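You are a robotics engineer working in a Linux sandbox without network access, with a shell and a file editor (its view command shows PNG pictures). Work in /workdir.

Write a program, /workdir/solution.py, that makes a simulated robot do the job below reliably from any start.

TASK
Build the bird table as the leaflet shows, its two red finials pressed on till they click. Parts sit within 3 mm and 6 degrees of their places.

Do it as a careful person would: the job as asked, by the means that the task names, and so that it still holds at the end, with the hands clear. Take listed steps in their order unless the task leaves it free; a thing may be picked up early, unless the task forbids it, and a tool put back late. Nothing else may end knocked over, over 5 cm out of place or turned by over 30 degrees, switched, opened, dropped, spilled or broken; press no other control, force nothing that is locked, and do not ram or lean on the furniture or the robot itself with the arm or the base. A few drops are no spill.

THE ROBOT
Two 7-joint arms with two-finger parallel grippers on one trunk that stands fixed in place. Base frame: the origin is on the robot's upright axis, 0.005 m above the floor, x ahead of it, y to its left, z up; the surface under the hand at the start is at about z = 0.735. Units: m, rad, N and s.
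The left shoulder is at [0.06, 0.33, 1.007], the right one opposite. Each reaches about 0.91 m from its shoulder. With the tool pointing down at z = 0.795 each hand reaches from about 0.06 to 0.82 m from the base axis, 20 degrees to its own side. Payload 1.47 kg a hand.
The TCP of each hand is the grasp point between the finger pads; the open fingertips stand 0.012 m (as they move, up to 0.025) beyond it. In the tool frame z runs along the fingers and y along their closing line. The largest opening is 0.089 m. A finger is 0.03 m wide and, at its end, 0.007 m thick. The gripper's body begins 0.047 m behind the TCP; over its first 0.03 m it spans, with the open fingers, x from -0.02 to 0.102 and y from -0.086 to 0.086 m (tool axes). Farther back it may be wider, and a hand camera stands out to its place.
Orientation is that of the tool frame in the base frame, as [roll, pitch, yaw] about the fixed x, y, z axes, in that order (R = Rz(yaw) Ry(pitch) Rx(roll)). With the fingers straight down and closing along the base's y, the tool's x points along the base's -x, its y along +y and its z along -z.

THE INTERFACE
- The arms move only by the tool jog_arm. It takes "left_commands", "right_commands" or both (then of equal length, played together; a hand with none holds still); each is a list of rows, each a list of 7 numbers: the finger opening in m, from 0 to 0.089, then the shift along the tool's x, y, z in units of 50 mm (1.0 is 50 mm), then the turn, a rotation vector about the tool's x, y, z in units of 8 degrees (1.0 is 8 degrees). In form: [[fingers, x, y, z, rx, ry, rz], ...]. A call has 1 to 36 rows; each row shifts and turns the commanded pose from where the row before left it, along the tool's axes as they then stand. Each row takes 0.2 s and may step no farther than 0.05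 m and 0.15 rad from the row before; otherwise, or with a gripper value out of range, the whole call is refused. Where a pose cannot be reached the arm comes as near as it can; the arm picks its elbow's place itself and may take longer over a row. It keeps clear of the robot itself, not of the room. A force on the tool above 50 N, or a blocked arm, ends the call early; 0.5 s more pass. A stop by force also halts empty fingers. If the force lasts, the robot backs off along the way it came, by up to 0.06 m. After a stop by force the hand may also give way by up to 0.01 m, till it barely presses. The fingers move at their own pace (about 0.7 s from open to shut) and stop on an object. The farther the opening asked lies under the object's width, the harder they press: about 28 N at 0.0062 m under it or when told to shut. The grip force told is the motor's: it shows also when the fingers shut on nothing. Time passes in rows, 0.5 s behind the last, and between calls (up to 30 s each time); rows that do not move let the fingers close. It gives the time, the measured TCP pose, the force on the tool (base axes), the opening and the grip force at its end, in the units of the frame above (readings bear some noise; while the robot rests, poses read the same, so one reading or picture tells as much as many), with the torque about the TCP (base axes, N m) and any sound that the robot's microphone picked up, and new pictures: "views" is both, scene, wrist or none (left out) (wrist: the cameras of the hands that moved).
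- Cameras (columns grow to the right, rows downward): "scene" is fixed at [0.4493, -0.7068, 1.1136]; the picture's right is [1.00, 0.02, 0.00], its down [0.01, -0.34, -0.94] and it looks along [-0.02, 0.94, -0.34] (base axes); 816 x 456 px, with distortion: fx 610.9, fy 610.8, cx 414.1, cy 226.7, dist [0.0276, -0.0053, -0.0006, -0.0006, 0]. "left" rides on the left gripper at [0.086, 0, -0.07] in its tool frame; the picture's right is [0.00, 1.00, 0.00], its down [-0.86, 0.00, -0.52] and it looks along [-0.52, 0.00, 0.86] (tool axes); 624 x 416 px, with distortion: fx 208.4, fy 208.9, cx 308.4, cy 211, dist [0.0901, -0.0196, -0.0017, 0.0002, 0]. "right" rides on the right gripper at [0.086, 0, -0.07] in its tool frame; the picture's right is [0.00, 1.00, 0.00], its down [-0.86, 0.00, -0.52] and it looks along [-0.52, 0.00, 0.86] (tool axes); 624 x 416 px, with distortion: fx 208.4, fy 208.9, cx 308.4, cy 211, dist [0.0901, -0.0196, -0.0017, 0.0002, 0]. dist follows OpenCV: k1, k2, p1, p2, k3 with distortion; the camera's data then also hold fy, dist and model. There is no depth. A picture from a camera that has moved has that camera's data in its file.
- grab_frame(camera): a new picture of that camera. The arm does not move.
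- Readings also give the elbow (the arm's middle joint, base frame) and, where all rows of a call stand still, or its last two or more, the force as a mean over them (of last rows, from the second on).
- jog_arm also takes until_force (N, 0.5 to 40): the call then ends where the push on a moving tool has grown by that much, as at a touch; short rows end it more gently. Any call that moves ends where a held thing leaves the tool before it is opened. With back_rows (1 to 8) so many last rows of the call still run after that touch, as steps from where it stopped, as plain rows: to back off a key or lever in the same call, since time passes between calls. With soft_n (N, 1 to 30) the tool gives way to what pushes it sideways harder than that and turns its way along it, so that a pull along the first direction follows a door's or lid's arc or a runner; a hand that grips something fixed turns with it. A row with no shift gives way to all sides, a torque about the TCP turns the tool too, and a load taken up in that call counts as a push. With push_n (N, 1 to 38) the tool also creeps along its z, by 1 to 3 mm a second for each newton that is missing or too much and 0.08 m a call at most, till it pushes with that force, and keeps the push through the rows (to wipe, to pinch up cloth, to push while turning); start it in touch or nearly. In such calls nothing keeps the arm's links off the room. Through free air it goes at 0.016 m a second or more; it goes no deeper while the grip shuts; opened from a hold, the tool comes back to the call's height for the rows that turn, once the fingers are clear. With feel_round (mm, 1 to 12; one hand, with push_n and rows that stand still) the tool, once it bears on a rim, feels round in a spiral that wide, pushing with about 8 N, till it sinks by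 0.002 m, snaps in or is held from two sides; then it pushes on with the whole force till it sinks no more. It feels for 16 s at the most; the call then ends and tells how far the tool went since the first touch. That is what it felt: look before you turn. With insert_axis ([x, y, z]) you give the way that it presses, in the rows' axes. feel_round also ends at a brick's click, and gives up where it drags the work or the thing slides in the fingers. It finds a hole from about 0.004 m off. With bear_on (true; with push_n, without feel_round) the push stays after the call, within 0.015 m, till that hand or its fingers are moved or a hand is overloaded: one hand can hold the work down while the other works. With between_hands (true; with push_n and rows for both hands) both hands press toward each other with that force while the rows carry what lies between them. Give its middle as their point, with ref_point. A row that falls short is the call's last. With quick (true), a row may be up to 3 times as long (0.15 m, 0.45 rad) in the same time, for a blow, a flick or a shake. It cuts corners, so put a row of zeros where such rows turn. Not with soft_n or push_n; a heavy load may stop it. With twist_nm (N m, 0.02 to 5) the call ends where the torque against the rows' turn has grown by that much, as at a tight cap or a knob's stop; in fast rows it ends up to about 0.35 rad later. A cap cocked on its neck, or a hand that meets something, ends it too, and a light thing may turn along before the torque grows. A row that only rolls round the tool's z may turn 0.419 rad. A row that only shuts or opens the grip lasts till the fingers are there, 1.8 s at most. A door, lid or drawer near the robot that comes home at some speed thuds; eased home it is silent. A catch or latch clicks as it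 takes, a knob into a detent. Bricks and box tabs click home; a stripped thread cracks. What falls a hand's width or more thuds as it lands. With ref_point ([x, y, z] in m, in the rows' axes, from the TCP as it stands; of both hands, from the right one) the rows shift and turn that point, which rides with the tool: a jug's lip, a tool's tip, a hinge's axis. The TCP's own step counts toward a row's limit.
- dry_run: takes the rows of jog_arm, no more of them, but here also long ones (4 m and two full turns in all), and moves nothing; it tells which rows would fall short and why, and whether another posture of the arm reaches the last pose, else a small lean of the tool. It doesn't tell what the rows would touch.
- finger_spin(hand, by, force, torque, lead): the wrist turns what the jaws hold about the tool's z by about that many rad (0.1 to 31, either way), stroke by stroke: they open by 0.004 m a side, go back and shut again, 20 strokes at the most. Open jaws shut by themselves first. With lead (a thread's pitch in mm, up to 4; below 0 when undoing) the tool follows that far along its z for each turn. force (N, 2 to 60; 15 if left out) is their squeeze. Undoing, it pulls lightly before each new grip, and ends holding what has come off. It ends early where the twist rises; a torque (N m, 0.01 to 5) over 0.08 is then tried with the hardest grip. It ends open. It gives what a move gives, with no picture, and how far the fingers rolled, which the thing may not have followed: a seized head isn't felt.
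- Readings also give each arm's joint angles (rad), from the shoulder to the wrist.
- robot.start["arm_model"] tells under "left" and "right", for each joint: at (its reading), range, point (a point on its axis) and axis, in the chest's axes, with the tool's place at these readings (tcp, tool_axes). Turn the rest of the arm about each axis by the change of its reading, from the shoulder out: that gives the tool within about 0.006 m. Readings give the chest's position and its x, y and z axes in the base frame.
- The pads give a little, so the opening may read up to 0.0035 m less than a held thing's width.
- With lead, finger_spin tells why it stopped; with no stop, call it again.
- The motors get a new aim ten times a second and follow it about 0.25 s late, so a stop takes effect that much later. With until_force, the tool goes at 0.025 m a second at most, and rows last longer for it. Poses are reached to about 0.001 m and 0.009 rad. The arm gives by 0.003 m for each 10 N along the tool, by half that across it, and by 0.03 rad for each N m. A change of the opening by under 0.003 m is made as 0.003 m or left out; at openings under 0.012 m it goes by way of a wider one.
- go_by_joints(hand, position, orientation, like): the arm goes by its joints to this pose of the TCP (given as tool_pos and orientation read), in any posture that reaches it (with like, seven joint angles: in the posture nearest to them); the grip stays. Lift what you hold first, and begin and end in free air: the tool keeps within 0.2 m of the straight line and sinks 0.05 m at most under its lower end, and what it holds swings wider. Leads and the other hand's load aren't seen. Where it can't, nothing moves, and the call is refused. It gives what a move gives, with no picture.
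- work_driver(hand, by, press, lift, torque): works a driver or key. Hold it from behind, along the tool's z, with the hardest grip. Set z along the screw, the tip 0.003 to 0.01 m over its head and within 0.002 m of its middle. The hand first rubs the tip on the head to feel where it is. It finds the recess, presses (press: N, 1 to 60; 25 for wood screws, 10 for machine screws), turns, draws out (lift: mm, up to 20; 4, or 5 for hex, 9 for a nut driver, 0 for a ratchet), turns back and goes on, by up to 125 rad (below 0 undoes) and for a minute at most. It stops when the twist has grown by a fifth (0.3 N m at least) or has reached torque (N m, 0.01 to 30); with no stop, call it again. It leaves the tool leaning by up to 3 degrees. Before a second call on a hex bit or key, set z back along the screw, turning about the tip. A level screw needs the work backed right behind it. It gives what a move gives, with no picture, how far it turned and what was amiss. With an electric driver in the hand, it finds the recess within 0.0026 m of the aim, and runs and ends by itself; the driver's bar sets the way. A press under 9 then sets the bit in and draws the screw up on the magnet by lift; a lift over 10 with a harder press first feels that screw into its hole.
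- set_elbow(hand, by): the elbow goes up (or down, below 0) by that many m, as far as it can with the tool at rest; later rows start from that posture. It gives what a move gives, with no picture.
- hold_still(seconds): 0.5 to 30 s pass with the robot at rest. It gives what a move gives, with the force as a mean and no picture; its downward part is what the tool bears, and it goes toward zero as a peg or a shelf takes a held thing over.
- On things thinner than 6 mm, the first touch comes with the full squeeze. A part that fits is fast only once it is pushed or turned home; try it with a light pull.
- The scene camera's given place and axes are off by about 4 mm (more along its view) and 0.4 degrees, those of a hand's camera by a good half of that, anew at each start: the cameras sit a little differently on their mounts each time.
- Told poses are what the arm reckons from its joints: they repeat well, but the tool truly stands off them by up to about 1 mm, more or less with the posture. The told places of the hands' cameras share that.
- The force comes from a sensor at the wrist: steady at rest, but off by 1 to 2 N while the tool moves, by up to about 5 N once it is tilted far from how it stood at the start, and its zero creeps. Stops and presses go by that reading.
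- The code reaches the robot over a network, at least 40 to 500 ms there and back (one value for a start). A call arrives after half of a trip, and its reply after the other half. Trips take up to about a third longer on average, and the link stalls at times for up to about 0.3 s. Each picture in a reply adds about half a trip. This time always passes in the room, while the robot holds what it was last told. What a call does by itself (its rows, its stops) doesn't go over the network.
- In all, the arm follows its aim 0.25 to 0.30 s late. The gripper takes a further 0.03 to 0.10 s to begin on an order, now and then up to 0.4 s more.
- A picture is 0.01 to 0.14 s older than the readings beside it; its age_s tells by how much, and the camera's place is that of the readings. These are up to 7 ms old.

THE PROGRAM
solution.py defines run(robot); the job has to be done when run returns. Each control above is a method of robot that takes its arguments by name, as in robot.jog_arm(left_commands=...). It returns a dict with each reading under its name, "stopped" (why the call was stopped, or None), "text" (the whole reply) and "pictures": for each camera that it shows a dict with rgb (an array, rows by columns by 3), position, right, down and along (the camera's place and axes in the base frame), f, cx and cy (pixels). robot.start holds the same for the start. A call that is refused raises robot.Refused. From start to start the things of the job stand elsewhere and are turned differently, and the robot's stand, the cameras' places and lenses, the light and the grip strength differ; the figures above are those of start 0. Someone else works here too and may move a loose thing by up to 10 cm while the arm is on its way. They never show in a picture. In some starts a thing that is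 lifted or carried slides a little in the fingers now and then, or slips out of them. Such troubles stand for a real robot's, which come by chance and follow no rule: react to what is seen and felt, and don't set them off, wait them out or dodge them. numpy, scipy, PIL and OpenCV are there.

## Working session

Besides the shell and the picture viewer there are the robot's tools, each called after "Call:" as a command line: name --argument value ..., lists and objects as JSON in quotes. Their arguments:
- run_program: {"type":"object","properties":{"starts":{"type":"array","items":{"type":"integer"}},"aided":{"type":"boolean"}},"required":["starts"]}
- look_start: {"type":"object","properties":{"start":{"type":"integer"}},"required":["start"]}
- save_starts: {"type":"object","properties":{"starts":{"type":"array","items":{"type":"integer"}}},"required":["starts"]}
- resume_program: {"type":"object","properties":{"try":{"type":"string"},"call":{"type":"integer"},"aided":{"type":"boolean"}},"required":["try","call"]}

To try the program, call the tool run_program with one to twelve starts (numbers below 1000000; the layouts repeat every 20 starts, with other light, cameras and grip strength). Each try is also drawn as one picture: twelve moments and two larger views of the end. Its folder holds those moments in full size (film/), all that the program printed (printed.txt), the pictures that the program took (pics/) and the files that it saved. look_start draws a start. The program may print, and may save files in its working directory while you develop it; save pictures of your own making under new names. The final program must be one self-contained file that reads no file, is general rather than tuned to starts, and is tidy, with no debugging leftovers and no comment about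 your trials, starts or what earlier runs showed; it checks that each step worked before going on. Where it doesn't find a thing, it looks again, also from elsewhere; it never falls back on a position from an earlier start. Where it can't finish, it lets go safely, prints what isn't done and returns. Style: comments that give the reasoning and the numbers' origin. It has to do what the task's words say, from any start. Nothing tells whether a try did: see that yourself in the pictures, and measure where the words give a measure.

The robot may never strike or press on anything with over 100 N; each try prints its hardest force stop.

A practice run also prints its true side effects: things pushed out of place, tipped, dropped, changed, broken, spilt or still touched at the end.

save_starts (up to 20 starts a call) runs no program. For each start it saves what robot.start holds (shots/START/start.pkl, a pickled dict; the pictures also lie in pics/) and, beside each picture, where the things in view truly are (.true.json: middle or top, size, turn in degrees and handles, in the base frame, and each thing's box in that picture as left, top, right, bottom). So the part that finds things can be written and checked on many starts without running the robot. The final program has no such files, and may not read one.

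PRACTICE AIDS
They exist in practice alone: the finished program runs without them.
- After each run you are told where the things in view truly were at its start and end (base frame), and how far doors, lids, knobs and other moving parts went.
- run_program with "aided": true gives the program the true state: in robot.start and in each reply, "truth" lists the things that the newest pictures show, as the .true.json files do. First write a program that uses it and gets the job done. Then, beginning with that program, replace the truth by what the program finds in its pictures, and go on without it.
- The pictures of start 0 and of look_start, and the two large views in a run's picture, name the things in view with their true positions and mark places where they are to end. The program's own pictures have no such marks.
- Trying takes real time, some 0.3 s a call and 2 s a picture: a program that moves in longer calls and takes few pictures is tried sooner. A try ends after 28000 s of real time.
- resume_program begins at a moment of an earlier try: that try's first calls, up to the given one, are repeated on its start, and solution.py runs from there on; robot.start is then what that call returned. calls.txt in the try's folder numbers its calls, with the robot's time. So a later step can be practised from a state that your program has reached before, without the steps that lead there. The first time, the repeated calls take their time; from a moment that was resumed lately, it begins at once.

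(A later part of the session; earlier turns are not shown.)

```bash
cd /workdir; cat dev/src/30_view.py dev/src/35_fit.py dev/src/40_search.py
```

```text
# ----------------------------------------------------------------------------
# Pictures, and fitting shapes to their edges
# ----------------------------------------------------------------------------

# Brightness and two colour differences; those count more, as grain and shadows leave them alone.
CHANNELS = np.array([[0.33, 0.34, 0.33], [0.6, 0.0, -0.6], [-0.35, 0.7, -0.35]], np.float32)


def sample(image, pixels, interpolation=cv2.INTER_LINEAR):
    """The image's values at an (n, m, 2) array of pixels."""
    runs = np.array_split(pixels.astype(np.float32), pixels.shape[1] // 30000 + 1, 1)
    return np.hstack([cv2.remap(image, run, None, interpolation, borderMode=cv2.BORDER_REPLICATE)
                      for run in runs])  # OpenCV takes under 32767 columns at a time


class View:
    """One picture, with the pose of its camera and of the hands at that moment."""

    def __init__(self, picture, mount, tools, grippers):
        self.rgb = np.asarray(picture["rgb"])
        self.focal = np.array([picture["f"], picture.get("fy", picture["f"])])
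        self.middle = np.array([picture["cx"], picture["cy"]])
        self.lens = [float(k) for k in picture.get("dist", np.zeros(5))]
        axes = np.array([picture["right"], picture["down"], picture["along"]]).T
        self.told = pose(Rotation.from_matrix(axes).as_matrix(), picture["position"])
        self.mount = mount          # the camera's error on its mount, shared by its views
        self.slack = np.zeros(6)    # what the arm's own error adds in this posture
        self.tools, self.grippers = tools, grippers
        image = cv2.GaussianBlur(self.rgb.astype(np.float32) @ CHANNELS.T, (0, 0), 0.6)
        self.dx, self.dy = (np.rint(cv2.Scharr(image, -1, *order) / 2).astype(np.int16)
                            for order in ((1, 0), (0, 1)))  # in 1/16 grey level a pixel
        # Most of a picture is plain surface, so the median gradient tells its grain.
        self.grain = float(np.median(norm(self.dx[::4, ::4]))) + 5

    @property
    def T(self):
        return nudged(self.told, self.mount + self.slack)

    def project(self, points):
        local = moved(inverse(self.T), points)
        depth = np.maximum(local[..., 2], 1e-3)
        x, y = local[..., 0] / depth, local[..., 1] / depth
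        k1, k2, p1, p2, k3 = self.lens
        r2 = np.minimum(x * x + y * y, 3.5)  # the lens model folds back beyond the corners
        gain = 1 + r2 * (k1 + r2 * (k2 + r2 * k3)) + np.clip(2 * (p1 * y + p2 * x), -0.1, 0.1)
        return np.stack([x * gain + p2 * r2, y * gain + p1 * r2], -1) * self.focal + self.middle

    def rays(self, pixels):
        flat = cv2.undistortPoints(((pixels - self.middle) / self.focal)[None], np.eye(3),
                                   np.array(self.lens)).reshape(-1, 2)
        return unit(np.c_[flat, np.ones(len(flat))]) @ self.T[:3, :3].T

    def frames(self, pixels, border=4):
        rows, columns = self.rgb.shape[:2]
        u, v = pixels[..., 0], pixels[..., 1]
        return (u > border) & (v > border) & (u < columns - 1 - border) & (v < rows - 1 - border)

    def hidden(self, points, bodies, margin):
        eye = self.T[:3, 3]
        behind = np.zeros(len(points), bool)
        rays = unit(points - eye)
        for body in bodies if len(points) else []:
            T = body.seen_at(self)
            towards = moved(T, body.shape.centre) - eye
            if towards @ towards - max((rays @ towards).max(), 0) ** 2 < body.shape.radius ** 2:
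                back = inverse(T)
                behind |= body.shape.hides(moved(back, eye), moved(back, points), margin)
        return behind

    def range_for(self, shape):
        """Farther off, a slat is under 3 px wide, or a large thing under 100 px across."""
        return self.focal[0] * max(2.6 * MM, shape.radius / 50)

    def shows(self, points, shape):
        shown = self.frames(self.project(points))
        shown &= norm(points - self.told[:3, 3]) < self.range_for(shape)
        shown[shown] = ~self.hidden(points[shown], self.grippers, 0.8 * MM)
        return shown

    def without(self, bodies, cover=()):
        """A copy with the edges of known bodies rubbed out, so that nothing else borrows them."""
        kept = np.ones(self.rgb.shape[:2], np.uint8)
        for body in bodies:
            trace = Trace(self, body, [*bodies, *cover], 0)
            if len(trace):
                # Along an edge the points lie up to 11 mm apart.
                stroke = trace.normals[:, ::-1] * (1, -1) * norm(trace.gain)[:, None] * 5 * MM
                ends = np.stack([trace.pixels - stroke, trace.pixels + stroke], 1)
                cv2.polylines(kept, np.rint(ends).astype(np.int32), False, 0, 2)
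        plain = copy.copy(self)
        plain.dx, plain.dy = self.dx * kept[..., None], self.dy * kept[..., None]
        return plain


class Trace:
    """A body's visible edges in one view, and the picture's edges found across them."""

    def __init__(self, view, body, others, reach):
        self.view, self.body = view, body
        T = body.seen_at(view)
        eye = moved(inverse(T), view.T[:3, 3])
        local, tangents, outward, kinds = body.shape.contour(eye)
        points = moved(T, local)
        keep = ~body.shape.hides(eye, local, -0.25 * MM)
        self.possible = keep.sum()
        keep[keep] = view.shows(points[keep], body.shape)
        # Sight lines end 4 mm early, so that what a body stands on does not hide its foot.
        ends = points[keep] + 4 * MM * unit(view.told[:3, 3] - points[keep])
        keep[keep] = ~view.hidden(ends, [other for other in others if other is not body], 0.8 * MM)
        points, tangents, outward = points[keep], tangents[keep], outward[keep]
        self.points, self.kinds, self.keep = points, kinds[keep], keep
        if not len(points):
            return
        probes = view.project(points[:, None] + np.vstack([np.zeros(3), np.eye(3) * 1e-4]))
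        self.pixels = probes[:, 0]
        flow = (probes[:, 1:] - probes[:, :1]) / 1e-4
        normals = unit(np.einsum("nij,ni->nj", flow, tangents @ T[:3, :3].T))[:, ::-1] * (1, -1)
        gain = np.einsum("nij,nj->ni", flow, normals)
        sign = np.where((gain * (outward @ T[:3, :3].T)).sum(1) < 0, -1, 1)[:, None]
        self.normals = normals * sign  # in the picture, pointing off the material
        self.gain = gain * sign        # pixels along the normal for each m that the point moves
        self._measure(reach)

    def __len__(self):
        return len(self.points)

    def _measure(self, reach):
        steps = np.arange(-reach - 1, reach + 1.1, 1.0)
        line = self.pixels[:, None] + self.normals[:, None] * steps[:, None]
        nx, ny = self.normals[:, 0, None, None], self.normals[:, 1, None, None]
        aside = self.normals[:, None, ::-1] * (0.7, -0.7)
        dx, dy = (sum(sample(image, line + s * aside, cv2.INTER_CUBIC) for s in (-1, 1)) / 2
                  for image in (self.view.dx, self.view.dy))
        across, along = dx * nx + dy * ny, dy * nx - dx * ny
        size = norm(across)
        before, here, after = size[:, :-2], size[:, 1:-1], size[:, 2:]
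        peak = (here > before) & (here >= after)
        peak &= (self.kinds != MOUTH)[:, None] | (across[:, 1:-1, 0] < 0)  # holes are dark
        curve = np.minimum(before - 2 * here + after, -1e-6)
        self.offsets = steps[1:-1] + np.where(peak, 0.5 * (before - after) / curve, 0)
        energy = np.maximum(here ** 2 - 4 * norm(along)[:, 1:-1] ** 2, 0) * peak
        self.quality = energy / (energy + (3 * self.view.grain) ** 2)
        self.strength = np.sqrt(energy)

    def match(self, expected, tolerance):
        """For each point the likeliest edge near the expected offset: its miss and weight."""
        misses = self.offsets - np.reshape(expected, (-1, 1))
        nearness = np.exp(-0.5 * (misses / tolerance) ** 2)
        best = (self.quality * np.sqrt(self.strength) * nearness).argmax(1)
        rows = np.arange(len(self))
        return misses[rows, best], (self.quality * nearness)[rows, best]

    def leverage(self, frame):
        """Pixels that each point moves for a step of the given frame, which carries it."""
        moment = np.cross(self.points - frame[:3, 3], self.gain)
        return np.hstack([self.gain @ frame[:3, :3], moment @ frame[:3, :3]])


class Freedom:
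    """Bodies that may move as one in a fit, by sigma along the axes of frame."""

    def __init__(self, bodies, sigma, frame=None):
        self.bodies, self.sigma = bodies, sigma
        self.frame = shift(bodies[0].centre) if frame is None else frame
        self.step = np.zeros(6)
        self.origins = [inverse(self.frame) @ body.T for body in bodies]

    def apply(self):
        for body, origin in zip(self.bodies, self.origins):
            body.T = nudged(self.frame, self.step) @ origin


def resting(body):
    """The freedom of a thing at rest. Only long ones tilt, by lying on a rail or an edge."""
    tilt = 0.05 if body.shape.is_round and abs(body.T[2, 2]) > 0.999 else 2
    return Freedom([body], spread(5, (tilt, tilt, 2 + 0.3 / body.shape.radius)))


EDGE_NOISE = 0.6  # px; single points scatter by 0.25, but those along one edge err together


def fit(views, freedoms, scenery, reach=6, calibrate=False):
    """Move bodies until their edges lie on the pictures' edges, from up to reach px away.

    With calibrate, the errors of the cameras' mounts and of the arms' poses are fitted too.
    """
    unknowns = {id(free.step): (free.step, free.sigma) for free in freedoms}
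    for view in views if calibrate else []:
        unknowns[id(view.mount)] = (view.mount, spread(3, 0.3))
        unknowns[id(view.slack)] = (view.slack, spread(0.3, 0.05))
    columns = {key: np.arange(6) + 6 * i for i, key in enumerate(unknowns)}
    stiffness = np.concatenate([sigma for _, sigma in unknowns.values()]) ** -2.0
    tolerance = reach * 0.6
    while tolerance > 0.45:
        equations = []
        for view, free in itertools.product(views, freedoms):
            for body in free.bodies:
                trace = Trace(view, body, scenery, max(2, round(tolerance / 0.6)))
                if not len(trace):
                    continue
                frame = body.seen_at(view) @ inverse(body.T) @ nudged(free.frame, free.step)
                J, keys = trace.leverage(frame), [free.step]
                if calibrate:
                    camera = -trace.leverage(view.T)
                    J = np.hstack([J, camera, camera * (body.hand is None)])
                    keys += [view.mount, view.slack]
                equations.append((trace, J, np.concatenate([columns[id(key)] for key in keys])))
        so_far = np.concatenate([value for value, _ in unknowns.values()])
        change = np.zeros(len(so_far))
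        for _ in range(3):
            H, g = np.diag(stiffness), -stiffness * so_far
            for trace, J, index in equations:
                expected = J @ change[index]
                miss, weight = trace.match(expected, max(tolerance, 0.7))
                weighted = J.T * weight / EDGE_NOISE ** 2
                H[np.ix_(index, index)] += weighted @ J
                g[index] += weighted @ (miss + expected)
            change = np.linalg.solve(H, g)
            tolerance *= 0.8
        for key, (value, _) in unknowns.items():
            value += change[columns[key]]
        for free in freedoms:
            free.apply()


def has_colour(rgb, colour):
    """Generous tests, as the light, the cameras and the paint all vary."""
    r, g, b = np.moveaxis(rgb + 4.0, -1, 0)
    return {"red": r > 1.55 * g,
            "blue": b > 1.12 * r,
            "green": (g > 1.04 * r) & (g > b),
            "white": (r < 1.45 * b) & (g > 100),
            "wood": (r > 1.03 * b) & (r > 0.98 * g),
            "grey": r < 1.4 * b}[colour]


CONVINCING = 0.45  # support: real things get 0.5 to 0.9, chance under 0.4
REFUTED = 0.28     # what is left to a thing that is not quite there; by the strict measure, chance
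GONE = 0.14        # less than even a post seen end-on in the shade gets
UNLIKELY = 0.08    # how much better an odd pose must fit to be believed


def support(views, bodies, scenery, strict=False):
    """How well the pictures bear bodies out (0 to 1), and how many whole views of one they hold.

    Any long edge will pass for a part's side, so strict asks as much of its ends and shoulders.
    """
    agreed, asked, shown = np.zeros(2), np.zeros(2), 0.0
    for view, body in itertools.product(views, bodies):
        trace = Trace(view, body, scenery, 2)
        if len(trace) < 6:
            continue
        weight = trace.match(0, 1.0)[1]
        if not body.hand:  # from so close, a glossy rim shows the colours that it mirrors
            inside = sample(view.rgb, (trace.pixels - 2 * trace.normals)[None])[0]
            weight *= np.where(has_colour(inside, body.shape.colour), 1, 0.3)
        # Two faces that meet in a crease are often lit alike, so a missing crease says little.
        counts = np.where(trace.kinds == CREASE, 0.3, 1)
        crosswise = np.abs(unit(trace.gain) @ body.seen_at(view)[:3, :3] @ body.shape.axis) > 0.35
        agreed += np.bincount(crosswise, weight * counts, 2)
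        asked += np.bincount(crosswise, counts, 2)
        shown += len(trace) / trace.possible
    if strict:
        return np.sqrt(np.prod(agreed / (asked + 2))), shown
    return agreed.sum() / (asked.sum() + 2), shown


# ----------------------------------------------------------------------------
# Finding things anywhere on the table
# ----------------------------------------------------------------------------

class Edgels:
    """A view's edge pixels: each is a ray, and a plane through it in which the edge must lie."""

    def __init__(self, view):
        edges = cv2.Canny(view.dx, view.dy, 1.5 * view.grain, 3 * view.grain, L2gradient=True)
        rows, columns = np.nonzero(edges)
        dx, dy = view.dx[rows, columns].astype(float), view.dy[rows, columns].astype(float)
        angle = 0.5 * np.arctan2(2 * (dx * dy).sum(1), (dx * dx - dy * dy).sum(1))
        across = np.c_[np.cos(angle), np.sin(angle)]
        pixels = np.c_[columns, rows].astype(float)
        energy = (dx * dx + dy * dy).sum(1)
        rays = view.rays(pixels)
        planes = unit(np.cross(rays, view.rays(pixels + across[:, ::-1] * (1, -1))))
        self.rays, self.planes = rays @ view.T[:3, :3], planes @ view.T[:3, :3]  # camera's axes
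        self.quality = energy / (energy + (4 * view.grain) ** 2)
        self.quality[view.hidden(view.T[:3, 3] + 0.15 * rays, view.grippers, 1 * MM)] = 0
        self.sides = sample(view.rgb, np.array([pixels + 2 * across, pixels - 2 * across]))


class Sweep:
    """Scores every place and turn of a shape over a patch of the table.

    For one height and one direction, the edge pixels that could belong to such an edge are cast
    onto a map of the patch, from all views. A pose's score is then a sum of shifted maps.
    """

    LAYER = TRAY_HEIGHT / 4
    FULL_MARK = 45  # for a clear edge in one view; those of five views fit into a byte
    MEMORY = 30e6   # bytes of maps kept

    def __init__(self, views, shape, low, high, pitch):
        self.views, self.shape, self.pitch = views, shape, pitch
        self.rim = int(shape.radius / pitch) + 2
        self.origin = np.array(low[:2]) - self.rim * pitch
        self.size = (np.subtract(high[:2], low[:2]) / pitch).astype(int) + 1
        self.maps, self.edgels = collections.OrderedDict(), []
        for view in views:
            edgels, back = Edgels(view), view.T[:3, :3].T
            tinted = has_colour(edgels.sides, shape.colour).any(0) & (edgels.quality > 0)
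            self.edgels.append((view.T[:3, 3], view.range_for(shape), edgels.rays[tinted] @ back,
                                edgels.planes[tinted] @ back, edgels.quality[tinted]))

    def edge_map(self, key):
        if key not in self.maps:
            if len(self.maps) * np.prod(self.size + 2 * self.rim) > self.MEMORY:
                self.maps.popitem(last=False)
            height, direction, radius = key[0] * self.LAYER, unit(np.array(key[1:4])), key[4] * MM
            total = np.zeros(self.size + 2 * self.rim, np.uint8)
            for eye, farthest, rays, planes, quality in self.edgels:
                chosen = np.abs(planes @ direction) < 0.25
                rays, planes = rays[chosen], planes[chosen]
                aside = rays @ np.cross(direction, np.eye(3))
                starts = eye + radius * unit(aside)  # from a round outline to its axis
                run = (height - starts[:, 2]) / np.minimum(rays[:, 2], -1e-3)
                cells = ((starts + rays * run[:, None])[:, :2] - self.origin) / self.pitch
                cells = np.rint(cells).astype(int)
                good = (np.abs(planes @ direction) < 0.28 * norm(aside)) & (run < farthest)
                good &= np.all((cells >= 0) & (cells < total.shape), 1)
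                marks = np.zeros_like(total)
                marks[tuple(cells[good].T)] = quality[chosen][good] * self.FULL_MARK / 3
                total = cv2.add(total, marks + 2 * cv2.dilate(marks, None))
            self.maps[key] = total
        self.maps.move_to_end(key)
        return self.maps[key]

    def coverage(self, height):
        """How many of the views show each place."""
        axes = [(np.arange(0, n, 5) + self.rim + 2) * self.pitch for n in self.size]
        grid = np.stack(np.meshgrid(*axes, [height], indexing="ij"), -1)[:, :, 0]
        points = grid.reshape(-1, 3) + np.r_[self.origin, 0]
        count = sum(view.shows(points, self.shape) for view in self.views).reshape(grid.shape[:2])
        width = self.rim // 5 * 2 + 1
        count = cv2.blur(count.astype(np.float32), (width, width))
        return cv2.resize(count, (int(self.size[1]), int(self.size[0])))

    def guesses(self, rest, level, count):
        """The best (score, pose) pairs for the shape lying on one face at one height."""
        shape = self.shape
        lying = rest @ shift(-shape.centre)
        lying[2, 3] += level - moved(lying, shape.skin)[:, 2].min()
        points, directions, radii = shape.seen_from_above(rest[2, :3])
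        sweep = shape.yaw_period(rest[2, :3])
        yaws = np.linspace(0, sweep, int(sweep / min(2 * self.pitch / shape.radius, 0.2)) + 1, False)
        best = np.zeros(self.size, np.uint16)
        best_yaw = np.zeros(self.size)
        for yaw in yaws:
            T = turn(Z * yaw) @ lying
            places, ways = moved(T, points), directions @ T[:3, :3].T
            ways *= np.where(ways @ (1, 0.01, 0.001) < 0, -1, 1)[:, None]
            keys = np.rint(np.c_[places[:, 2] / self.LAYER, ways * 4, radii / MM]).astype(int)
            cells = np.rint(places[:, :2] / self.pitch).astype(int) + self.rim
            score = np.zeros_like(best)
            for key, (i, j) in zip(keys.tolist(), cells.tolist()):
                score += self.edge_map(tuple(key))[i:i + len(best), j:j + best.shape[1]]
            best_yaw[score > best] = yaw
            best = np.maximum(best, score)
        seen = self.coverage(moved(lying, shape.centre)[2])
        score = best / (self.FULL_MARK * len(points) * (np.maximum(seen, 1) + 1.5))
        peaks = np.argwhere((score == cv2.dilate(score, np.ones((5, 5)))) & (score > 0))
        peaks = peaks[np.argsort(-score[tuple(peaks.T)])[:count]]
        return [(score[i, j], shift(np.r_[self.origin + (self.rim + np.r_[i, j]) * self.pitch, 0])
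                 @ turn(Z * best_yaw[i, j]) @ lying) for i, j in peaks]


def search(views, shape, patch, rests, levels, scenery, follow=3, strict=False):
    """Yields (support, body) for each thing of this shape in a patch, the clearest first.

    For each way of lying and each level, so many of the sweep's best guesses are fitted.
    """
    pitch = np.clip(shape.radius / 15, 1.5 * MM, 3.5 * MM)
    sweep = Sweep(views, shape, *patch, pitch)
    lists = [sweep.guesses(rest, level, 300) for rest in rests for level in levels]
    scenery = list(scenery)
    while True:
        guesses = []
        for ranked in lists:
            chosen = []
            for score, T in ranked:
                if (len(chosen) < follow
                        and all(shape.apart(T, other) > 4 * pitch for _, other in chosen)
                        and not any(map(Body(shape, T).overlaps, scenery))):
                    chosen.append((score, T))
            guesses += chosen
        found = []
        for score, T in guesses:
            if score < 0.6 * max(score for score, _ in guesses):
                continue
            # Many things look much the same either way round, so both ways are tried.
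            turned = turn_about(moved(T, shape.centre), Z * np.pi) @ T
            for start in [T] + [turned] * int(shape.apart(T, turned) > 4 * pitch):
                body = Body(shape, start)
                fit(views, [resting(body)], scenery, reach=5)
                agreement, shown = support(views, [body], scenery, strict)
                if shown > 0.4 and not any(map(body.overlaps, scenery)):
                    found.append((agreement, body))
        if not found:
            return
        best = max(found, key=lambda pair: pair[0])
        scenery.append(best[1])
        yield best


def find_lean(views, body, scenery):
    """Fit a fallen part from slants round about, as it may lean on something; gives its support."""
    shape, dice = body.shape, np.random.default_rng(0)
    levers = [norm(np.cross(shape.corners - shape.centre, axis)).max() for axis in np.eye(3)]
    sigma = np.r_[np.full(3, 4 * MM), np.minimum(9 * MM / np.array(levers), 20 * DEG)]
    first = best = support(views, [body], scenery, True)[0], body.T
    for trial_number in range(50):
        if best[0] > 0.7 or trial_number > 20 and best[0] < REFUTED:
            break
        middle = nudged(best[1] @ shift(shape.centre), dice.normal(0, sigma))
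        trial = Body(shape, middle @ shift(-shape.centre))
        fit(views, [Freedom([trial], sigma, middle)], scenery, 7)
        agreement, shown = support(views, [trial], scenery, True)
        if agreement > best[0] and shown > 0.4 and not any(map(trial.overlaps, scenery)):
            best = agreement, trial.T
    agreement, body.T = best if best[0] > first[0] + UNLIKELY else first
    return agreement


def patch_round(points, margin):
    points = np.reshape(points, (-1, 3))
    return points.min(0) - margin, points.max(0) + margin
```

```bash
cd /workdir; cat dev/src/50_arm.py dev/src/60_bench.py
```

```text
# ----------------------------------------------------------------------------
# The arms
# ----------------------------------------------------------------------------

CLEAR_HEIGHT = 1.07  # 7 cm over the leaflet, the tallest thing on the table
MOST_ROWS = 36       # that one call of jog_arm takes


class Setback(Exception):
    """A step did not work out; looking again and starting it anew may help."""

    blame = 3.0  # what is added to the cost of trying it in just the same way


class Mishap(Setback):
    """A setback that may well have come by chance."""

    blame = 0.6


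class Kinematics:
    """One arm's geometry, from the robot's own model of it."""

    def __init__(self, start, side):
        model, chest = start["arm_model"][side], np.array(start["chest position"])
        self.zero = np.array(model["at"])
        self.low, self.high = np.transpose(model["range"])
        self.points, self.axes = model["point"] + chest, unit(np.array(model["axis"]))
        self.crosses = np.cross(np.eye(3), self.axes[:, None])  # for Rodrigues' formula
        rotation = Rotation.from_euler("xyz", start[side + "_orientation"]).as_matrix()
        self.tool = pose(rotation, model["tcp"] + chest)
        self.shoulder = self.points[0]
        self.sense = np.sign(self.axes[0, 2])  # the arms mirror each other

    def chain(self, joints):
        """Tool poses, joint places and joint axes for rows of joint angles."""
        T = np.tile(np.eye(4), (len(joints), 1, 1))
        points, axes = np.zeros((2, len(joints), 7, 3))
        for i, angle in enumerate((joints - self.zero).T[..., None, None]):
            R = T[:, :3, :3]
            points[:, i], axes[:, i] = R @ self.points[i] + T[:, :3, 3], R @ self.axes[i]
            K = self.crosses[i]
            T[:, :3, :3] = R @ (np.eye(3) + np.sin(angle) * K + (1 - np.cos(angle)) * (K @ K))
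            T[:, :3, 3] = points[:, i] - T[:, :3, :3] @ self.points[i]
        return T @ self.tool, points, axes

    def bearing(self, position):
        offset = position - self.shoulder
        return np.arctan2(offset[..., 1], offset[..., 0])

    def rough_postures(self, targets):
        joints = np.tile([0, 0.3, 0, 1.7, 0, 1.14, 0], (len(targets), 1))  # elbow up, tool down
        joints[:, 0] = self.sense * self.bearing(targets[:, :3, 3] - 0.2 * targets[:, :3, 2])
        roll = self.chain(joints)[0].transpose(0, 2, 1)[:, :3, :3] @ targets[:, :3, :3]
        joints[:, 6] = self.sense * np.arctan2(roll[:, 1, 0] - roll[:, 0, 1],
                                               roll[:, 0, 0] + roll[:, 1, 1])
        return joints

    def postures(self, targets, near=None):
        """Joint angles for tool poses (elbow up, or near given ones), and which are in reach."""
        joints = self.rough_postures(targets) if near is None else np.tile(near, (len(targets), 1))
        for round_ in range(24):
            # The spare joint is spent on keeping the three rolling joints near their middles.
            pull = np.array([0, 0, 1, 0, 0.1, 0, 0.01]) * (2e-4 if round_ < 18 else 0)
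            joints = np.clip(joints, self.low, self.high)
            tools, points, axes = self.chain(joints)
            twist = Rotation.from_matrix(targets[:, :3, :3] @ tools[:, :3, :3].transpose(0, 2, 1))
            error = np.hstack([targets[:, :3, 3] - tools[:, :3, 3], 0.3 * twist.as_rotvec()])
            J = np.concatenate([np.cross(axes, tools[:, None, :3, 3] - points), 0.3 * axes], 2)
            step = np.linalg.solve(J @ J.transpose(0, 2, 1) + np.diag(pull + 2e-4),
                                   J @ error[..., None] - (pull * joints)[..., None])[..., 0]
            joints = joints + step / np.maximum(1, np.abs(step).max(1, keepdims=True) / 0.4)
        # The arm is straight at an elbow reading of 0.4.
        return np.clip(joints, self.low, self.high), (norm(error) < 0.5 * MM) & (joints[:, 3] > 0.6)

    def strain(self, targets):
        """A cost for each pose, growing as the arm stretches or a joint nears its stop."""
        joints, good = self.postures(targets)
        room = np.minimum(joints - self.low, self.high - joints).min(1)
        good &= (joints[:, 3] > 0.8) & (room > 0.2) & (np.abs(joints[:, 2]) < 0.7)
        cost = 3 * np.maximum(1.15 - joints[:, 3], 0) + 3 * np.maximum(0.5 - room, 0)
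        return np.where(good, cost, np.inf)


class Arm:
    """One arm's readings and its plain moves."""

    def __init__(self, rig, side):
        self.rig, self.side = rig, side
        self.kinematics = Kinematics(rig.robot.start, side)
        self.mount = np.zeros(6)
        self.read(rig.robot.start)
        self.aim, self.jaws = self.T, WIDE_OPEN  # what the arm was last told
        self.held = self.carry = None            # its load, and the plan by which it took it
        self.failures = []                       # (tool pose, blame) of what went wrong
        # It waits outside its own shoulder, higher than anything on the table.
        self.outward = np.sign(self.kinematics.shoulder[1])
        self.waiting_pose = pointing_down((0.33, 0.55 * self.outward, CLEAR_HEIGHT),
                                          -90 * DEG * self.outward)

    def read(self, reply):
        rotation = Rotation.from_euler("xyz", reply[self.side + "_orientation"]).as_matrix()
        self.T = pose(rotation, reply[self.side + "_tool_pos"])
        self.joints = np.array(reply[self.side + "_joint angles"])
        self.force = np.array(reply[self.side + "_wrist_force"])  # dev
        self.opening = reply[self.side + "_gripper_width"]

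    def load_at(self, T):
        """The gripper and what it holds, as they would stand with the tool at T."""
        bodies = [Body(gripper_shape(round(self.opening / MM)), T)]
        return bodies + ([Body(self.held.shape, T @ self.held.T)] if self.held else [])

    def grips(self, width):
        return -3.5 * MM < self.opening - width < 2.5 * MM  # the pads give by up to 3.5 mm

    def check(self, amiss):
        """Raise if a move went wrong. The robot then aims at where the tool stands."""
        if amiss:
            self.rig.call("hold_still", seconds=1.5)  # emptied fingers shut, and what fell settles
            self.aim = self.T
        if self.held and self.opening < self.jaws + 1.5 * MM:
            raise Mishap(f"the {self.held.shape.name} slipped out of the fingers")
        if amiss:
            raise Setback(f"the {self.side} arm fell short")

    def swing(self, target, joints, halvings=2):
        """Go by the joints, which also brings a drifted elbow back up.

        The robot refuses a wide arc or cuts across it, so that is done in halves.
        """
        start, middle, end = self.kinematics.chain(np.linspace(self.joints, joints, 3))[0]
        if not halvings or norm((middle - (start + end) / 2)[:3, 3]) < 0.1:
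            try:
                reply = self.rig.call(
                    "go_by_joints", hand=self.side, position=target[:3, 3].tolist(),
                    orientation=Rotation.from_matrix(target[:3, :3]).as_euler("xyz").tolist(),
                    like=joints.tolist())
            except Setback:
                if not halvings:
                    raise
            else:
                self.aim = target
                self.check(reply["stopped"])
                return
        self.swing(middle, (self.joints + joints) / 2, halvings - 1)
        self.swing(target, joints, halvings - 1)

    def jog(self, steps, **options):
        rows = [[self.jaws, *map(float, step / spread(50, 8))] for step in steps]
        return self.rig.call("jog_arm", **{self.side + "_commands": rows}, **options)

    def follow(self, poses):
        reply = self.jog([step_between(a, b) for a, b in zip([self.aim] + poses, poses)])
        self.aim = poses[-1]
        self.check(reply["stopped"] or "out of reach" in reply["text"]
                   or np.any(np.abs(step_between(self.aim, self.T)) > spread(6, 2)))

    def steps_to(self, target, pace):
        way = step_between(self.aim, target)
        count = int(min(max(norm(way[:3]) / pace, norm(way[3:]) / 0.1) + 1, MOST_ROWS))
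        return stations(self.aim, target, count)[1:]

    def line(self, target, pace=25 * MM):
        """Go straight, pace m a row."""
        self.follow(self.steps_to(target, pace))

    def feel(self, target, pace, force):
        """Go straight till the push has grown by force (N), and tell whether it has."""
        start, poses = self.aim, self.steps_to(target, pace)
        reply = self.jog([step_between(a, b) for a, b in zip([start] + poses, poses)],
                         until_force=force)
        self.aim = target
        if reply["stopped"]:  # the robot then aims at the point of the line next to the tool
            way = step_between(start, target)
            gone = step_between(start, self.T)[:3] @ way[:3] / (way[:3] @ way[:3] + 1e-12)
            self.aim = nudged(start, way * gone)
        self.check("out of reach" in reply["text"])
        return bool(reply["stopped"])

    def set_jaws(self, opening):
        opening = float(np.clip(opening, 0, WIDE_OPEN))
        if opening != self.jaws:
            self.jaws = opening
            self.jog([np.zeros(6)])


class Rig:
    """The robot: its two arms, its cameras and its microphone."""

    def __init__(self, robot):
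        self.robot = robot
        self.arms = [Arm(self, "left"), Arm(self, "right")]
        self.mounts = {"scene": np.zeros(6), **{arm.side: arm.mount for arm in self.arms}}
        self.clicked = False

    def other(self, arm):
        return self.arms[arm is self.arms[0]]

    def call(self, control, **arguments):
        try:
            reply = getattr(self.robot, control)(**arguments)
        except self.robot.Refused as refusal:
            raise Setback(f"{control} was refused: {refusal}") from refusal
        for arm in self.arms:
            if arm.side + "_tool_pos" in reply:
                arm.read(reply)
        self.clicked |= any(sound in str(reply.get("heard")) for sound in ("click", "snap"))
        return reply

    def view(self, camera):
        reply = self.call("grab_frame", camera=camera)
        grippers = [arm.load_at(arm.T)[0] for arm in self.arms]
        return View(reply["pictures"][camera], self.mounts[camera],
                    {arm: arm.T for arm in self.arms}, grippers)


# ----------------------------------------------------------------------------
# The bench: what is on it, and moving about over it
# ----------------------------------------------------------------------------

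TABLE_TOP = ((0.2, -0.7), (1.1, 0.95))  # all that the hands reach, and the leaflet behind it


class Bench:
    """Where everything is believed to be. built starts with the floor, which carries the rest."""

    def __init__(self, rig):
        self.rig = rig
        self.fixtures, self.loose, self.built = [], [], []
        self.table = 0.735  # as stated, until it has been measured

    @property
    def bodies(self):
        return self.fixtures + self.loose + self.built

    @property
    def scenery(self):
        return self.bodies + [arm.held for arm in self.rig.arms if arm.held]

    @property
    def well_lit(self):
        """The built parts, save those in the roof's shade."""
        return [body for body in self.built if body.shape in (PANEL, CAP, FINIAL)] or self.built

    def goal(self, place):
        return self.built[0].T @ place.T

    def occupant(self, place, bodies):
        """The part that sits in a place, a little closer than the 3 mm allowed, or None."""
        goal = Body(place.shape, self.goal(place))
        leeway = CATCH if place.shape is FINIAL else 0
        return next((body for body in bodies if body.shape is place.shape
                     and norm(body.centre - goal.centre) < 2.3 * MM + leeway
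                     and body.shape.apart(body.T, goal.T) < 4.5 * MM + leeway), None)

    def mates(self, place):
        """The built parts that take the part of this place."""
        goal = Body(place.shape, self.goal(place))
        return [body for body in self.built
                if body.shape is place.mate and body.gap_to(goal, 2 * MM) < 2 * MM]

    def lacking(self, shape, belief=0):
        """How many parts of this shape are unaccounted for, or not believed in so much."""
        return (sum(place.shape is shape for place in PLACES)
                - sum(body.shape is shape and body.belief >= belief for body in self.scenery))

    def clearance(self, body, enough, bodies=None):
        gaps = [body.gap_to(other, enough) for other in (self.bodies if bodies is None else bodies)]
        return min([enough, body.corners[:, 2].min() - self.table] + gaps)

    # -- moving ---------------------------------------------------------------

    def is_clear(self, arm, poses, margin):
        other = self.rig.other(arm)
        obstacles = self.bodies + other.load_at(other.T)
        return all(self.clearance(body, margin, obstacles) >= margin
                   for T in poses for body in arm.load_at(T))

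    def drawn_in(self, arm, T, margin, near=None):
        """T, brought towards the shoulder till it is in reach and clear; None if it never is."""
        inward = unit((arm.kinematics.shoulder - T[:3, 3]) * (1, 1, 0))
        poses = np.array([shift(inward * way) @ T for way in np.arange(0, 0.25, 0.015)])
        joints, good = arm.kinematics.postures(poses, near)
        return next(((T, q) for T, q in zip(poses[good], joints[good])
                     if self.is_clear(arm, [T], margin)), None)

    def make_way_for(self, arm):
        other = self.rig.other(arm)
        if not other.held:
            self.park(other)

    def park(self, arm):
        if not np.allclose(arm.aim, arm.waiting_pose):
            self.cross(arm, arm.waiting_pose)

    def travel(self, arm, target):
        self.make_way_for(arm)
        self.cross(arm, target)

    def cross(self, arm, target):
        """Go up, across and down to target, no higher than the things on the way demand."""
        rises = (0, 0.025, 0.05, 0.08, 0.12, 0.16, 0.21, 0.27, 0.34)
        # Room wanted on the way up, across and down; a hand that is in touch has to do without.
        margins = np.array([(6, 28, 6), (3, 17, 2), (-5, 17, 2)]) * MM
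        for (leaving, passing, arriving), rise in itertools.product(margins, rises):
            height = min(arm.aim[2, 3], target[2, 3]) + rise
            ends = [self.drawn_in(arm, shift(Z * max(height - T[2, 3], 0)) @ T, passing + MM, near)
                    for T, near in ((arm.aim, arm.joints), (target, None))]
            if not all(ends):
                continue
            (up, first), (over, last) = ends
            arc = arm.kinematics.chain(np.linspace(first, last, 30))[0]
            chord = arc.copy()  # the robot only promises to keep near this line
            chord[:, :3, 3] = np.linspace(up[:3, 3], over[:3, 3], len(arc))
            if (self.is_clear(arm, stations(arm.aim, up, 8)[1:], leaving)
                    and self.is_clear(arm, stations(target, over, 8)[1:], arriving)
< truncated lines 317-324 >
...as no clear way")

    # -- looking --------------------------------------------------------------

    def look_from(self, arm, poses):
        """Yields a view from each of the tool poses, or from as near as the arm gets."""
        self.make_way_for(arm)
        for T in poses:
            stand = self.drawn_in(arm, T, 35 * MM)  # room for the fingers to open out of the view
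            if not stand:
                continue
            try:
                self.cross(arm, stand[0])
            except Setback:
                if arm.held:
                    raise
                continue
            if not arm.held:
                arm.set_jaws(WIDE_OPEN)
            yield self.rig.view(arm.side)

    def look_round(self, point, skew=0):
        """Four close views of a point. Their two slants also tell how the camera is mounted."""
        arm = min(self.rig.arms, key=lambda a: (not a.held, norm(a.kinematics.shoulder - point)))
        bearing = arm.kinematics.bearing(point) + skew
        views = list(self.look_from(arm, [
            pointing_down(point, bearing - yaw * DEG * arm.outward, pitch * DEG) @ shift(-0.21 * Z)
            for yaw, pitch in [(135, 35), (45, -15), (-45, -15), (-135, 35)]]))
        return views or [self.rig.view(arm.side)]

    def calibrate(self, views, reach):
        """Fit everything known together with the cameras' mounts."""
        fit(views, [resting(body) for body in self.bodies], self.bodies, reach, True)
        self.table = np.mean([body.T[2, 3] for body in self.built[:1] + self.fixtures[:2]])

    def find_large(self, views, shape, levels, patch=TABLE_TOP):
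        found = search(views, shape, patch, [pose()], levels, self.bodies, 6)
        agreement, body = next(found, (0, None))
        log("found", round(agreement, 2), body and desc(body))  # dev
        if agreement < REFUTED:  # the cameras are not calibrated yet, so little is asked
            raise Setback(f"the {shape.name} is nowhere to be seen")
        return body

    def ways_to_lie(self, shape, effort):
        """Turns and heights to search: as laid out (0), on any face (1), leaning or on top (2)."""
        levels = self.table + np.array([0, TRAY_HEIGHT, TRAY_HEIGHT + 6 * MM])  # rails, floor
        if effort == 0:
            return [(shape.rests[:2 if shape is FINIAL else 1], levels)]
        if effort == 1:
            return [(shape.rests, levels)]
        tops = np.unique(np.round([body.corners[:, 2].max() for body in self.loose + self.built], 2))
        leaning = [turn(axis * angle * DEG) @ rest for rest in shape.rests[:3]
                   for axis in (X, Y) for angle in (-36, -18, 18, 36)]
        return [(shape.rests[:3], tops), (leaning, levels[:2])]

    def find_parts(self, views, patch, effort):
        """Search for all that is lacking. Large parts first: small outlines fit within theirs."""
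        for shape in sorted(HOLDS, key=lambda shape: -shape.radius):
            for rests, levels in self.ways_to_lie(shape, effort):
                wanted = self.lacking(shape, CONVINCING)
                plain = [view.without(self.scenery) for view in views if wanted]
                found = search(plain, shape, patch, rests, levels, self.bodies, strict=effort > 0)
                for agreement, body in itertools.islice(found, wanted and wanted + effort):
                    before = agreement  # dev
                    if effort:
                        body.belief = agreement = find_lean(plain, body, self.bodies)
                    log("found", effort, round(agreement, 2), desc(body), round(before, 2))  # dev
                    if agreement > (REFUTED + 0.05 if effort else CONVINCING - 0.05):
                        self.admit(body)
                    if not self.lacking(shape, CONVINCING):
                        break

    def admit(self, body):
        """Take a find for real. Doubtful ones stand only till a better one turns up."""
        self.loose.append(body)
        if self.lacking(body.shape) < 0:
            rivals = [other for other in self.loose if other.shape is body.shape]
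            self.loose.remove(min(rivals, key=lambda other: other.belief))

    def fit_out(self, trays, shape, landmarks):
        """The tray that has these rails and racks, told by the parts along its -y edge."""
        centres = [body.centre for body in self.loose if body.shape in landmarks]
        if not centres:
            raise Setback(f"the {shape.name} is nowhere to be seen")
        poses = [tray.T @ twin for tray in trays for twin in BARE_TRAY.twins]
        return Body(shape, min(poses, key=lambda T: np.median(norm(moved(T, -0.12 * Y) - centres))))

    def survey(self, skew):
        """Find the large things from high up, then the parts from close to the trays."""
        self.fixtures, self.loose, self.built = [], [], []
        wide = [self.rig.view(camera) for camera in self.rig.mounts]
        for arm, spots in zip(self.rig.arms, [(0.25, 0.55), (0.0, -0.25)]):
            yaw = skew - 90 * DEG * arm.outward
            wide += self.look_from(
                arm, [pointing_down((0.52, y, CLEAR_HEIGHT), yaw, 10 * DEG) for y in spots])
        self.built.append(self.find_large(wide, FLOOR, self.table + np.arange(-8, 17, 8) * MM))
        self.calibrate(wide, 4)
        behind = ((self.built[0].centre[0] + 0.15, TABLE_TOP[0][1]), TABLE_TOP[1])
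        for shape, patch in ((BARE_TRAY, TABLE_TOP), (BARE_TRAY, TABLE_TOP), (LEAFLET, behind)):
            self.fixtures.append(self.find_large(wide, shape, [self.table], patch))
        trays = sorted(self.fixtures[:2], key=lambda tray: tray.centre[1])
        close = [view for tray in trays for view in self.look_round(tray.centre, skew)]
        self.calibrate(wide + close, 8)
        for effort in (0, 0, 1):  # the parts found sharpen the calibration, and that the search
            self.find_parts(wide[:1] + close, patch_round([t.centre for t in trays], 0.28), effort)
            self.calibrate(wide + close, 3)
        self.fixtures[:2] = [self.fit_out(trays, *kind) for kind in TRAYS.items()]
        self.fixtures[2].shape = LEAFLET_STAND
        log("table", self.table, {k: m / spread(1, 1) for k, m in self.rig.mounts.items()})  # dev
        log("supports", np.array([support(close, [body], self.bodies)[0] for body in self.loose]))  # dev

    # -- keeping up to date ---------------------------------------------------

    def follow_floor(self, views):
        """Refine the place of all that is built, and tell whether it is still about there."""
        freedom = Freedom(self.built, spread((3, 3, 0.1), (0.03, 0.03, 2)))
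        fit(views, [freedom], self.scenery, 6)
        agreement, shown = support(views, self.well_lit, self.scenery)
        log("  floor", freedom.step / spread(1, 1), round(agreement, 2), round(shown, 1))  # dev
        return agreement > CONVINCING - 0.05 or shown < 0.3

    def find_floor(self):
        """Look for the floor round its last place, and move all that is built along with it."""
        floor, others = self.built[0], self.fixtures + self.loose
        views = self.look_round(floor.centre + Z * 0.03)
        found = next(search(views, FLOOR, patch_round(floor.centre, 0.15), [pose()], [self.table],
                            others, 6), (0, floor))[1]
        log("FLOOR SEARCH", desc(found))  # dev
        # Its middle may be hidden, and its outline alone is the same either way round.
        options = [[Body(body.shape, T @ inverse(floor.T) @ body.T) for body in self.built]
                   for T in (floor.T, found.T, found.T @ HALF_TURN)]
        self.built = max(options, key=lambda built: support(views, built, built + others)[0])
        self.follow_floor(views)

    def knocked_off(self, views):
        """The built parts that are plainly not in their places."""
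        seen = {body: support(views, [body], self.scenery) for body in self.well_lit}
        return [body for body, (agreement, shown) in seen.items()
                if agreement < GONE and shown > 1.5 and body.shape is not FLOOR]

    def review(self, spot, skew, effort):
        """Look round a spot, forget what is not there, and search for what is lacking."""
        point = np.r_[spot[:2], self.table + 0.02]
        views = self.look_round(point, skew)
        if not self.follow_floor(views):
            self.find_floor()
        for body in self.knocked_off(views):
            log("GONE", desc(body))  # dev
            self.built.remove(body)
        for body in list(self.loose):
            trial, others = Body(body.shape, body.T), [b for b in self.scenery if b is not body]
            fit(views, [resting(trial)], others, 4)
            agreement, shown = support(views, [trial], others)
            if shown > 1.2 and agreement < 0.5: log("  review", round(agreement, 2), round(shown, 1), desc(body))  # dev
            if shown > 1.2 and agreement < CONVINCING - 0.05:
                self.loose.remove(body)
            elif shown > 1.2:
                body.T = trial.T
                body.belief = max(body.belief, support(views, [body], others, True)[0])
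        for place in PLACES:  # a part may have dropped into its place, or onto it
            if self.lacking(place.shape) and self.mates(place):
                agreement, shown, body = self.seating(views, place)
                if agreement > CONVINCING and shown > 0.4 and not any(map(body.overlaps, self.bodies)):
                    self.loose.append(body)
        self.find_parts(views, patch_round(point, 0.22), effort)

    def hunt(self, shape, near, skew):
        """Find the parts of a shape that are lacking: round a point, then all over the table."""
        spots = [np.array([x, y]) for x in (0.38, 0.66) for y in np.arange(-0.4, 0.7, 0.26)]
        spots = sorted(spots + [near[:2]], key=lambda spot: norm(spot - near[:2]))
        for some, effort in itertools.product((spots[:4], spots[4:]), (1, 2)):
            for spot in some:
                if self.lacking(shape, CONVINCING if effort == 1 else 0):
                    self.review(spot, skew * effort, effort)

    def confirm(self, views, part):
        """Refine a part's place before the fingers close on it, and check that it is there."""
        # Two views on the way down give its height, on which the arms differ by a millimetre or so.
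        tilt = 0.05 if part.shape.is_round else 0.3
        height = 0.1 if len(views) == 1 else 0.7
        others = [body for body in self.bodies if body is not part]
        before = part.centre  # dev
        fit(views, [Freedom([part], spread((2, 2, height), (tilt, tilt, 3)))], others, 5)
        agreement = support(views, [part], others)[0]
        # A long part that was slid along itself still fits fairly, so look for a better fit.
        rest, level = turn_onto(part.T[2, :3], Z), part.corners[:, 2].min()
        better, rival = next(search(views[-1:], part.shape, patch_round(part.centre, 0.11), [rest],
                                    [level], others), (0, part))
        log("  confirm", round(agreement, 2), (part.centre - before) / MM, "rival", round(better, 2), round(part.shape.apart(part.T, rival.T) / MM))  # dev
        slid = (better > max(support(views[-1:], [part], others)[0], CONVINCING) + 0.05
                and part.shape.apart(part.T, rival.T) > 7 * MM and part.gap_to(rival, MM) < MM)
        if slid or agreement < REFUTED:
            if part in self.loose:
                self.loose.remove(part)
            raise Mishap(f"the {part.shape.name} has been moved")

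    def locate(self, place, views):
        """Where a part has to go, going by the very parts that take it."""
        goal, mates = Body(place.shape, self.goal(place)), self.mates(place)
        copies = [Body(mate.shape, mate.T) for mate in mates]
        freedom = Freedom(copies, spread((1, 1, 0.3), (0.1, 0.1, 0.5)), shift(goal.centre))
        fit(views, [freedom], copies + [body for body in self.scenery if body not in mates], 3)
        log("  mates", len(mates), freedom.step / spread(1, 1))  # dev
        return copies[0].T @ inverse(mates[0].T) @ goal.T

    def seating(self, views, place):
        """The likeliest way in which a part sits at a place: its support, views of it, and it."""
        # It may be seated, stand on the rim or on a ledge, or have only one end in.
        shape, goal = place.shape, self.goal(place)
        starts = [(0, pose())]
        for rise in {place.depth, 6 * MM}:
            starts.append((UNLIKELY, shift(Z * rise)))
            for axis in [Y, -Y] + [X, -X] * (shape is DISH):
                tilt = turn_about(shape.centre, axis * rise / shape.radius / 1.8)
                starts.append((UNLIKELY, shift(Z * rise / 2) @ tilt))
        options = []
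        for handicap, T in starts:
            body = Body(shape, goal @ T)
            fit(views, [Freedom([body], spread(1, 0.7))], self.bodies, 4)
            agreement, shown = support(views, [body], self.bodies)
            options.append((agreement - handicap, shown, body))
        best = max(options, key=lambda option: option[0])  # dev
        if best[1] > 0.3: log("  SITS", shape.name, np.array([o[0] for o in options]), round(best[1], 1), round(shape.apart(best[2].T, goal) / MM, 1), (moved(inverse(goal), best[2].centre) - shape.centre) / MM)  # dev
        return max(options, key=lambda option: option[0])

    def inspect(self, arm, place):
        """See how a part that was just let go sits: from where the hand is, and from the side."""
        centre = moved(self.goal(place), place.shape.centre)
        yaw = np.arctan2(arm.T[0, 1], -arm.T[1, 1])
        sides = np.array([pointing_down(centre, yaw + angle * DEG, -10 * DEG) @ shift(-0.13 * Z)
                          for angle in (90, -90, 50, -50, 130, -130)])
        sides = sides[np.argsort(arm.kinematics.strain(sides), kind="stable")]
        views = [self.rig.view(arm.side), *itertools.islice(self.look_from(arm, sides), 1)]
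        self.follow_floor(views)
        log("  built", np.array([support(views, [b], self.bodies) for b in self.built]).T.round(1).tolist())  # dev
        agreement, _, body = self.seating(views, place)
        if agreement < REFUTED + 0.05:
            raise Setback(f"the {place.shape.name} did not stay in its place")
        self.loose.append(body)
        for other in self.knocked_off(views):
            raise Mishap(f"the {other.shape.name} is no longer in its place")

    def check_over(self):
        """Look round the finished bird table, whose roof has had to bear the pressing."""
        views = self.look_round(np.mean([body.centre for body in self.well_lit], 0))
        self.follow_floor(views)
        log("  FINAL", np.array([support(views, [b], self.bodies) for b in self.built]).T.round(1).tolist())  # dev
        for body in self.knocked_off(views):
            self.built.remove(body)
            raise Setback(f"the {body.shape.name} is no longer in its place")
```

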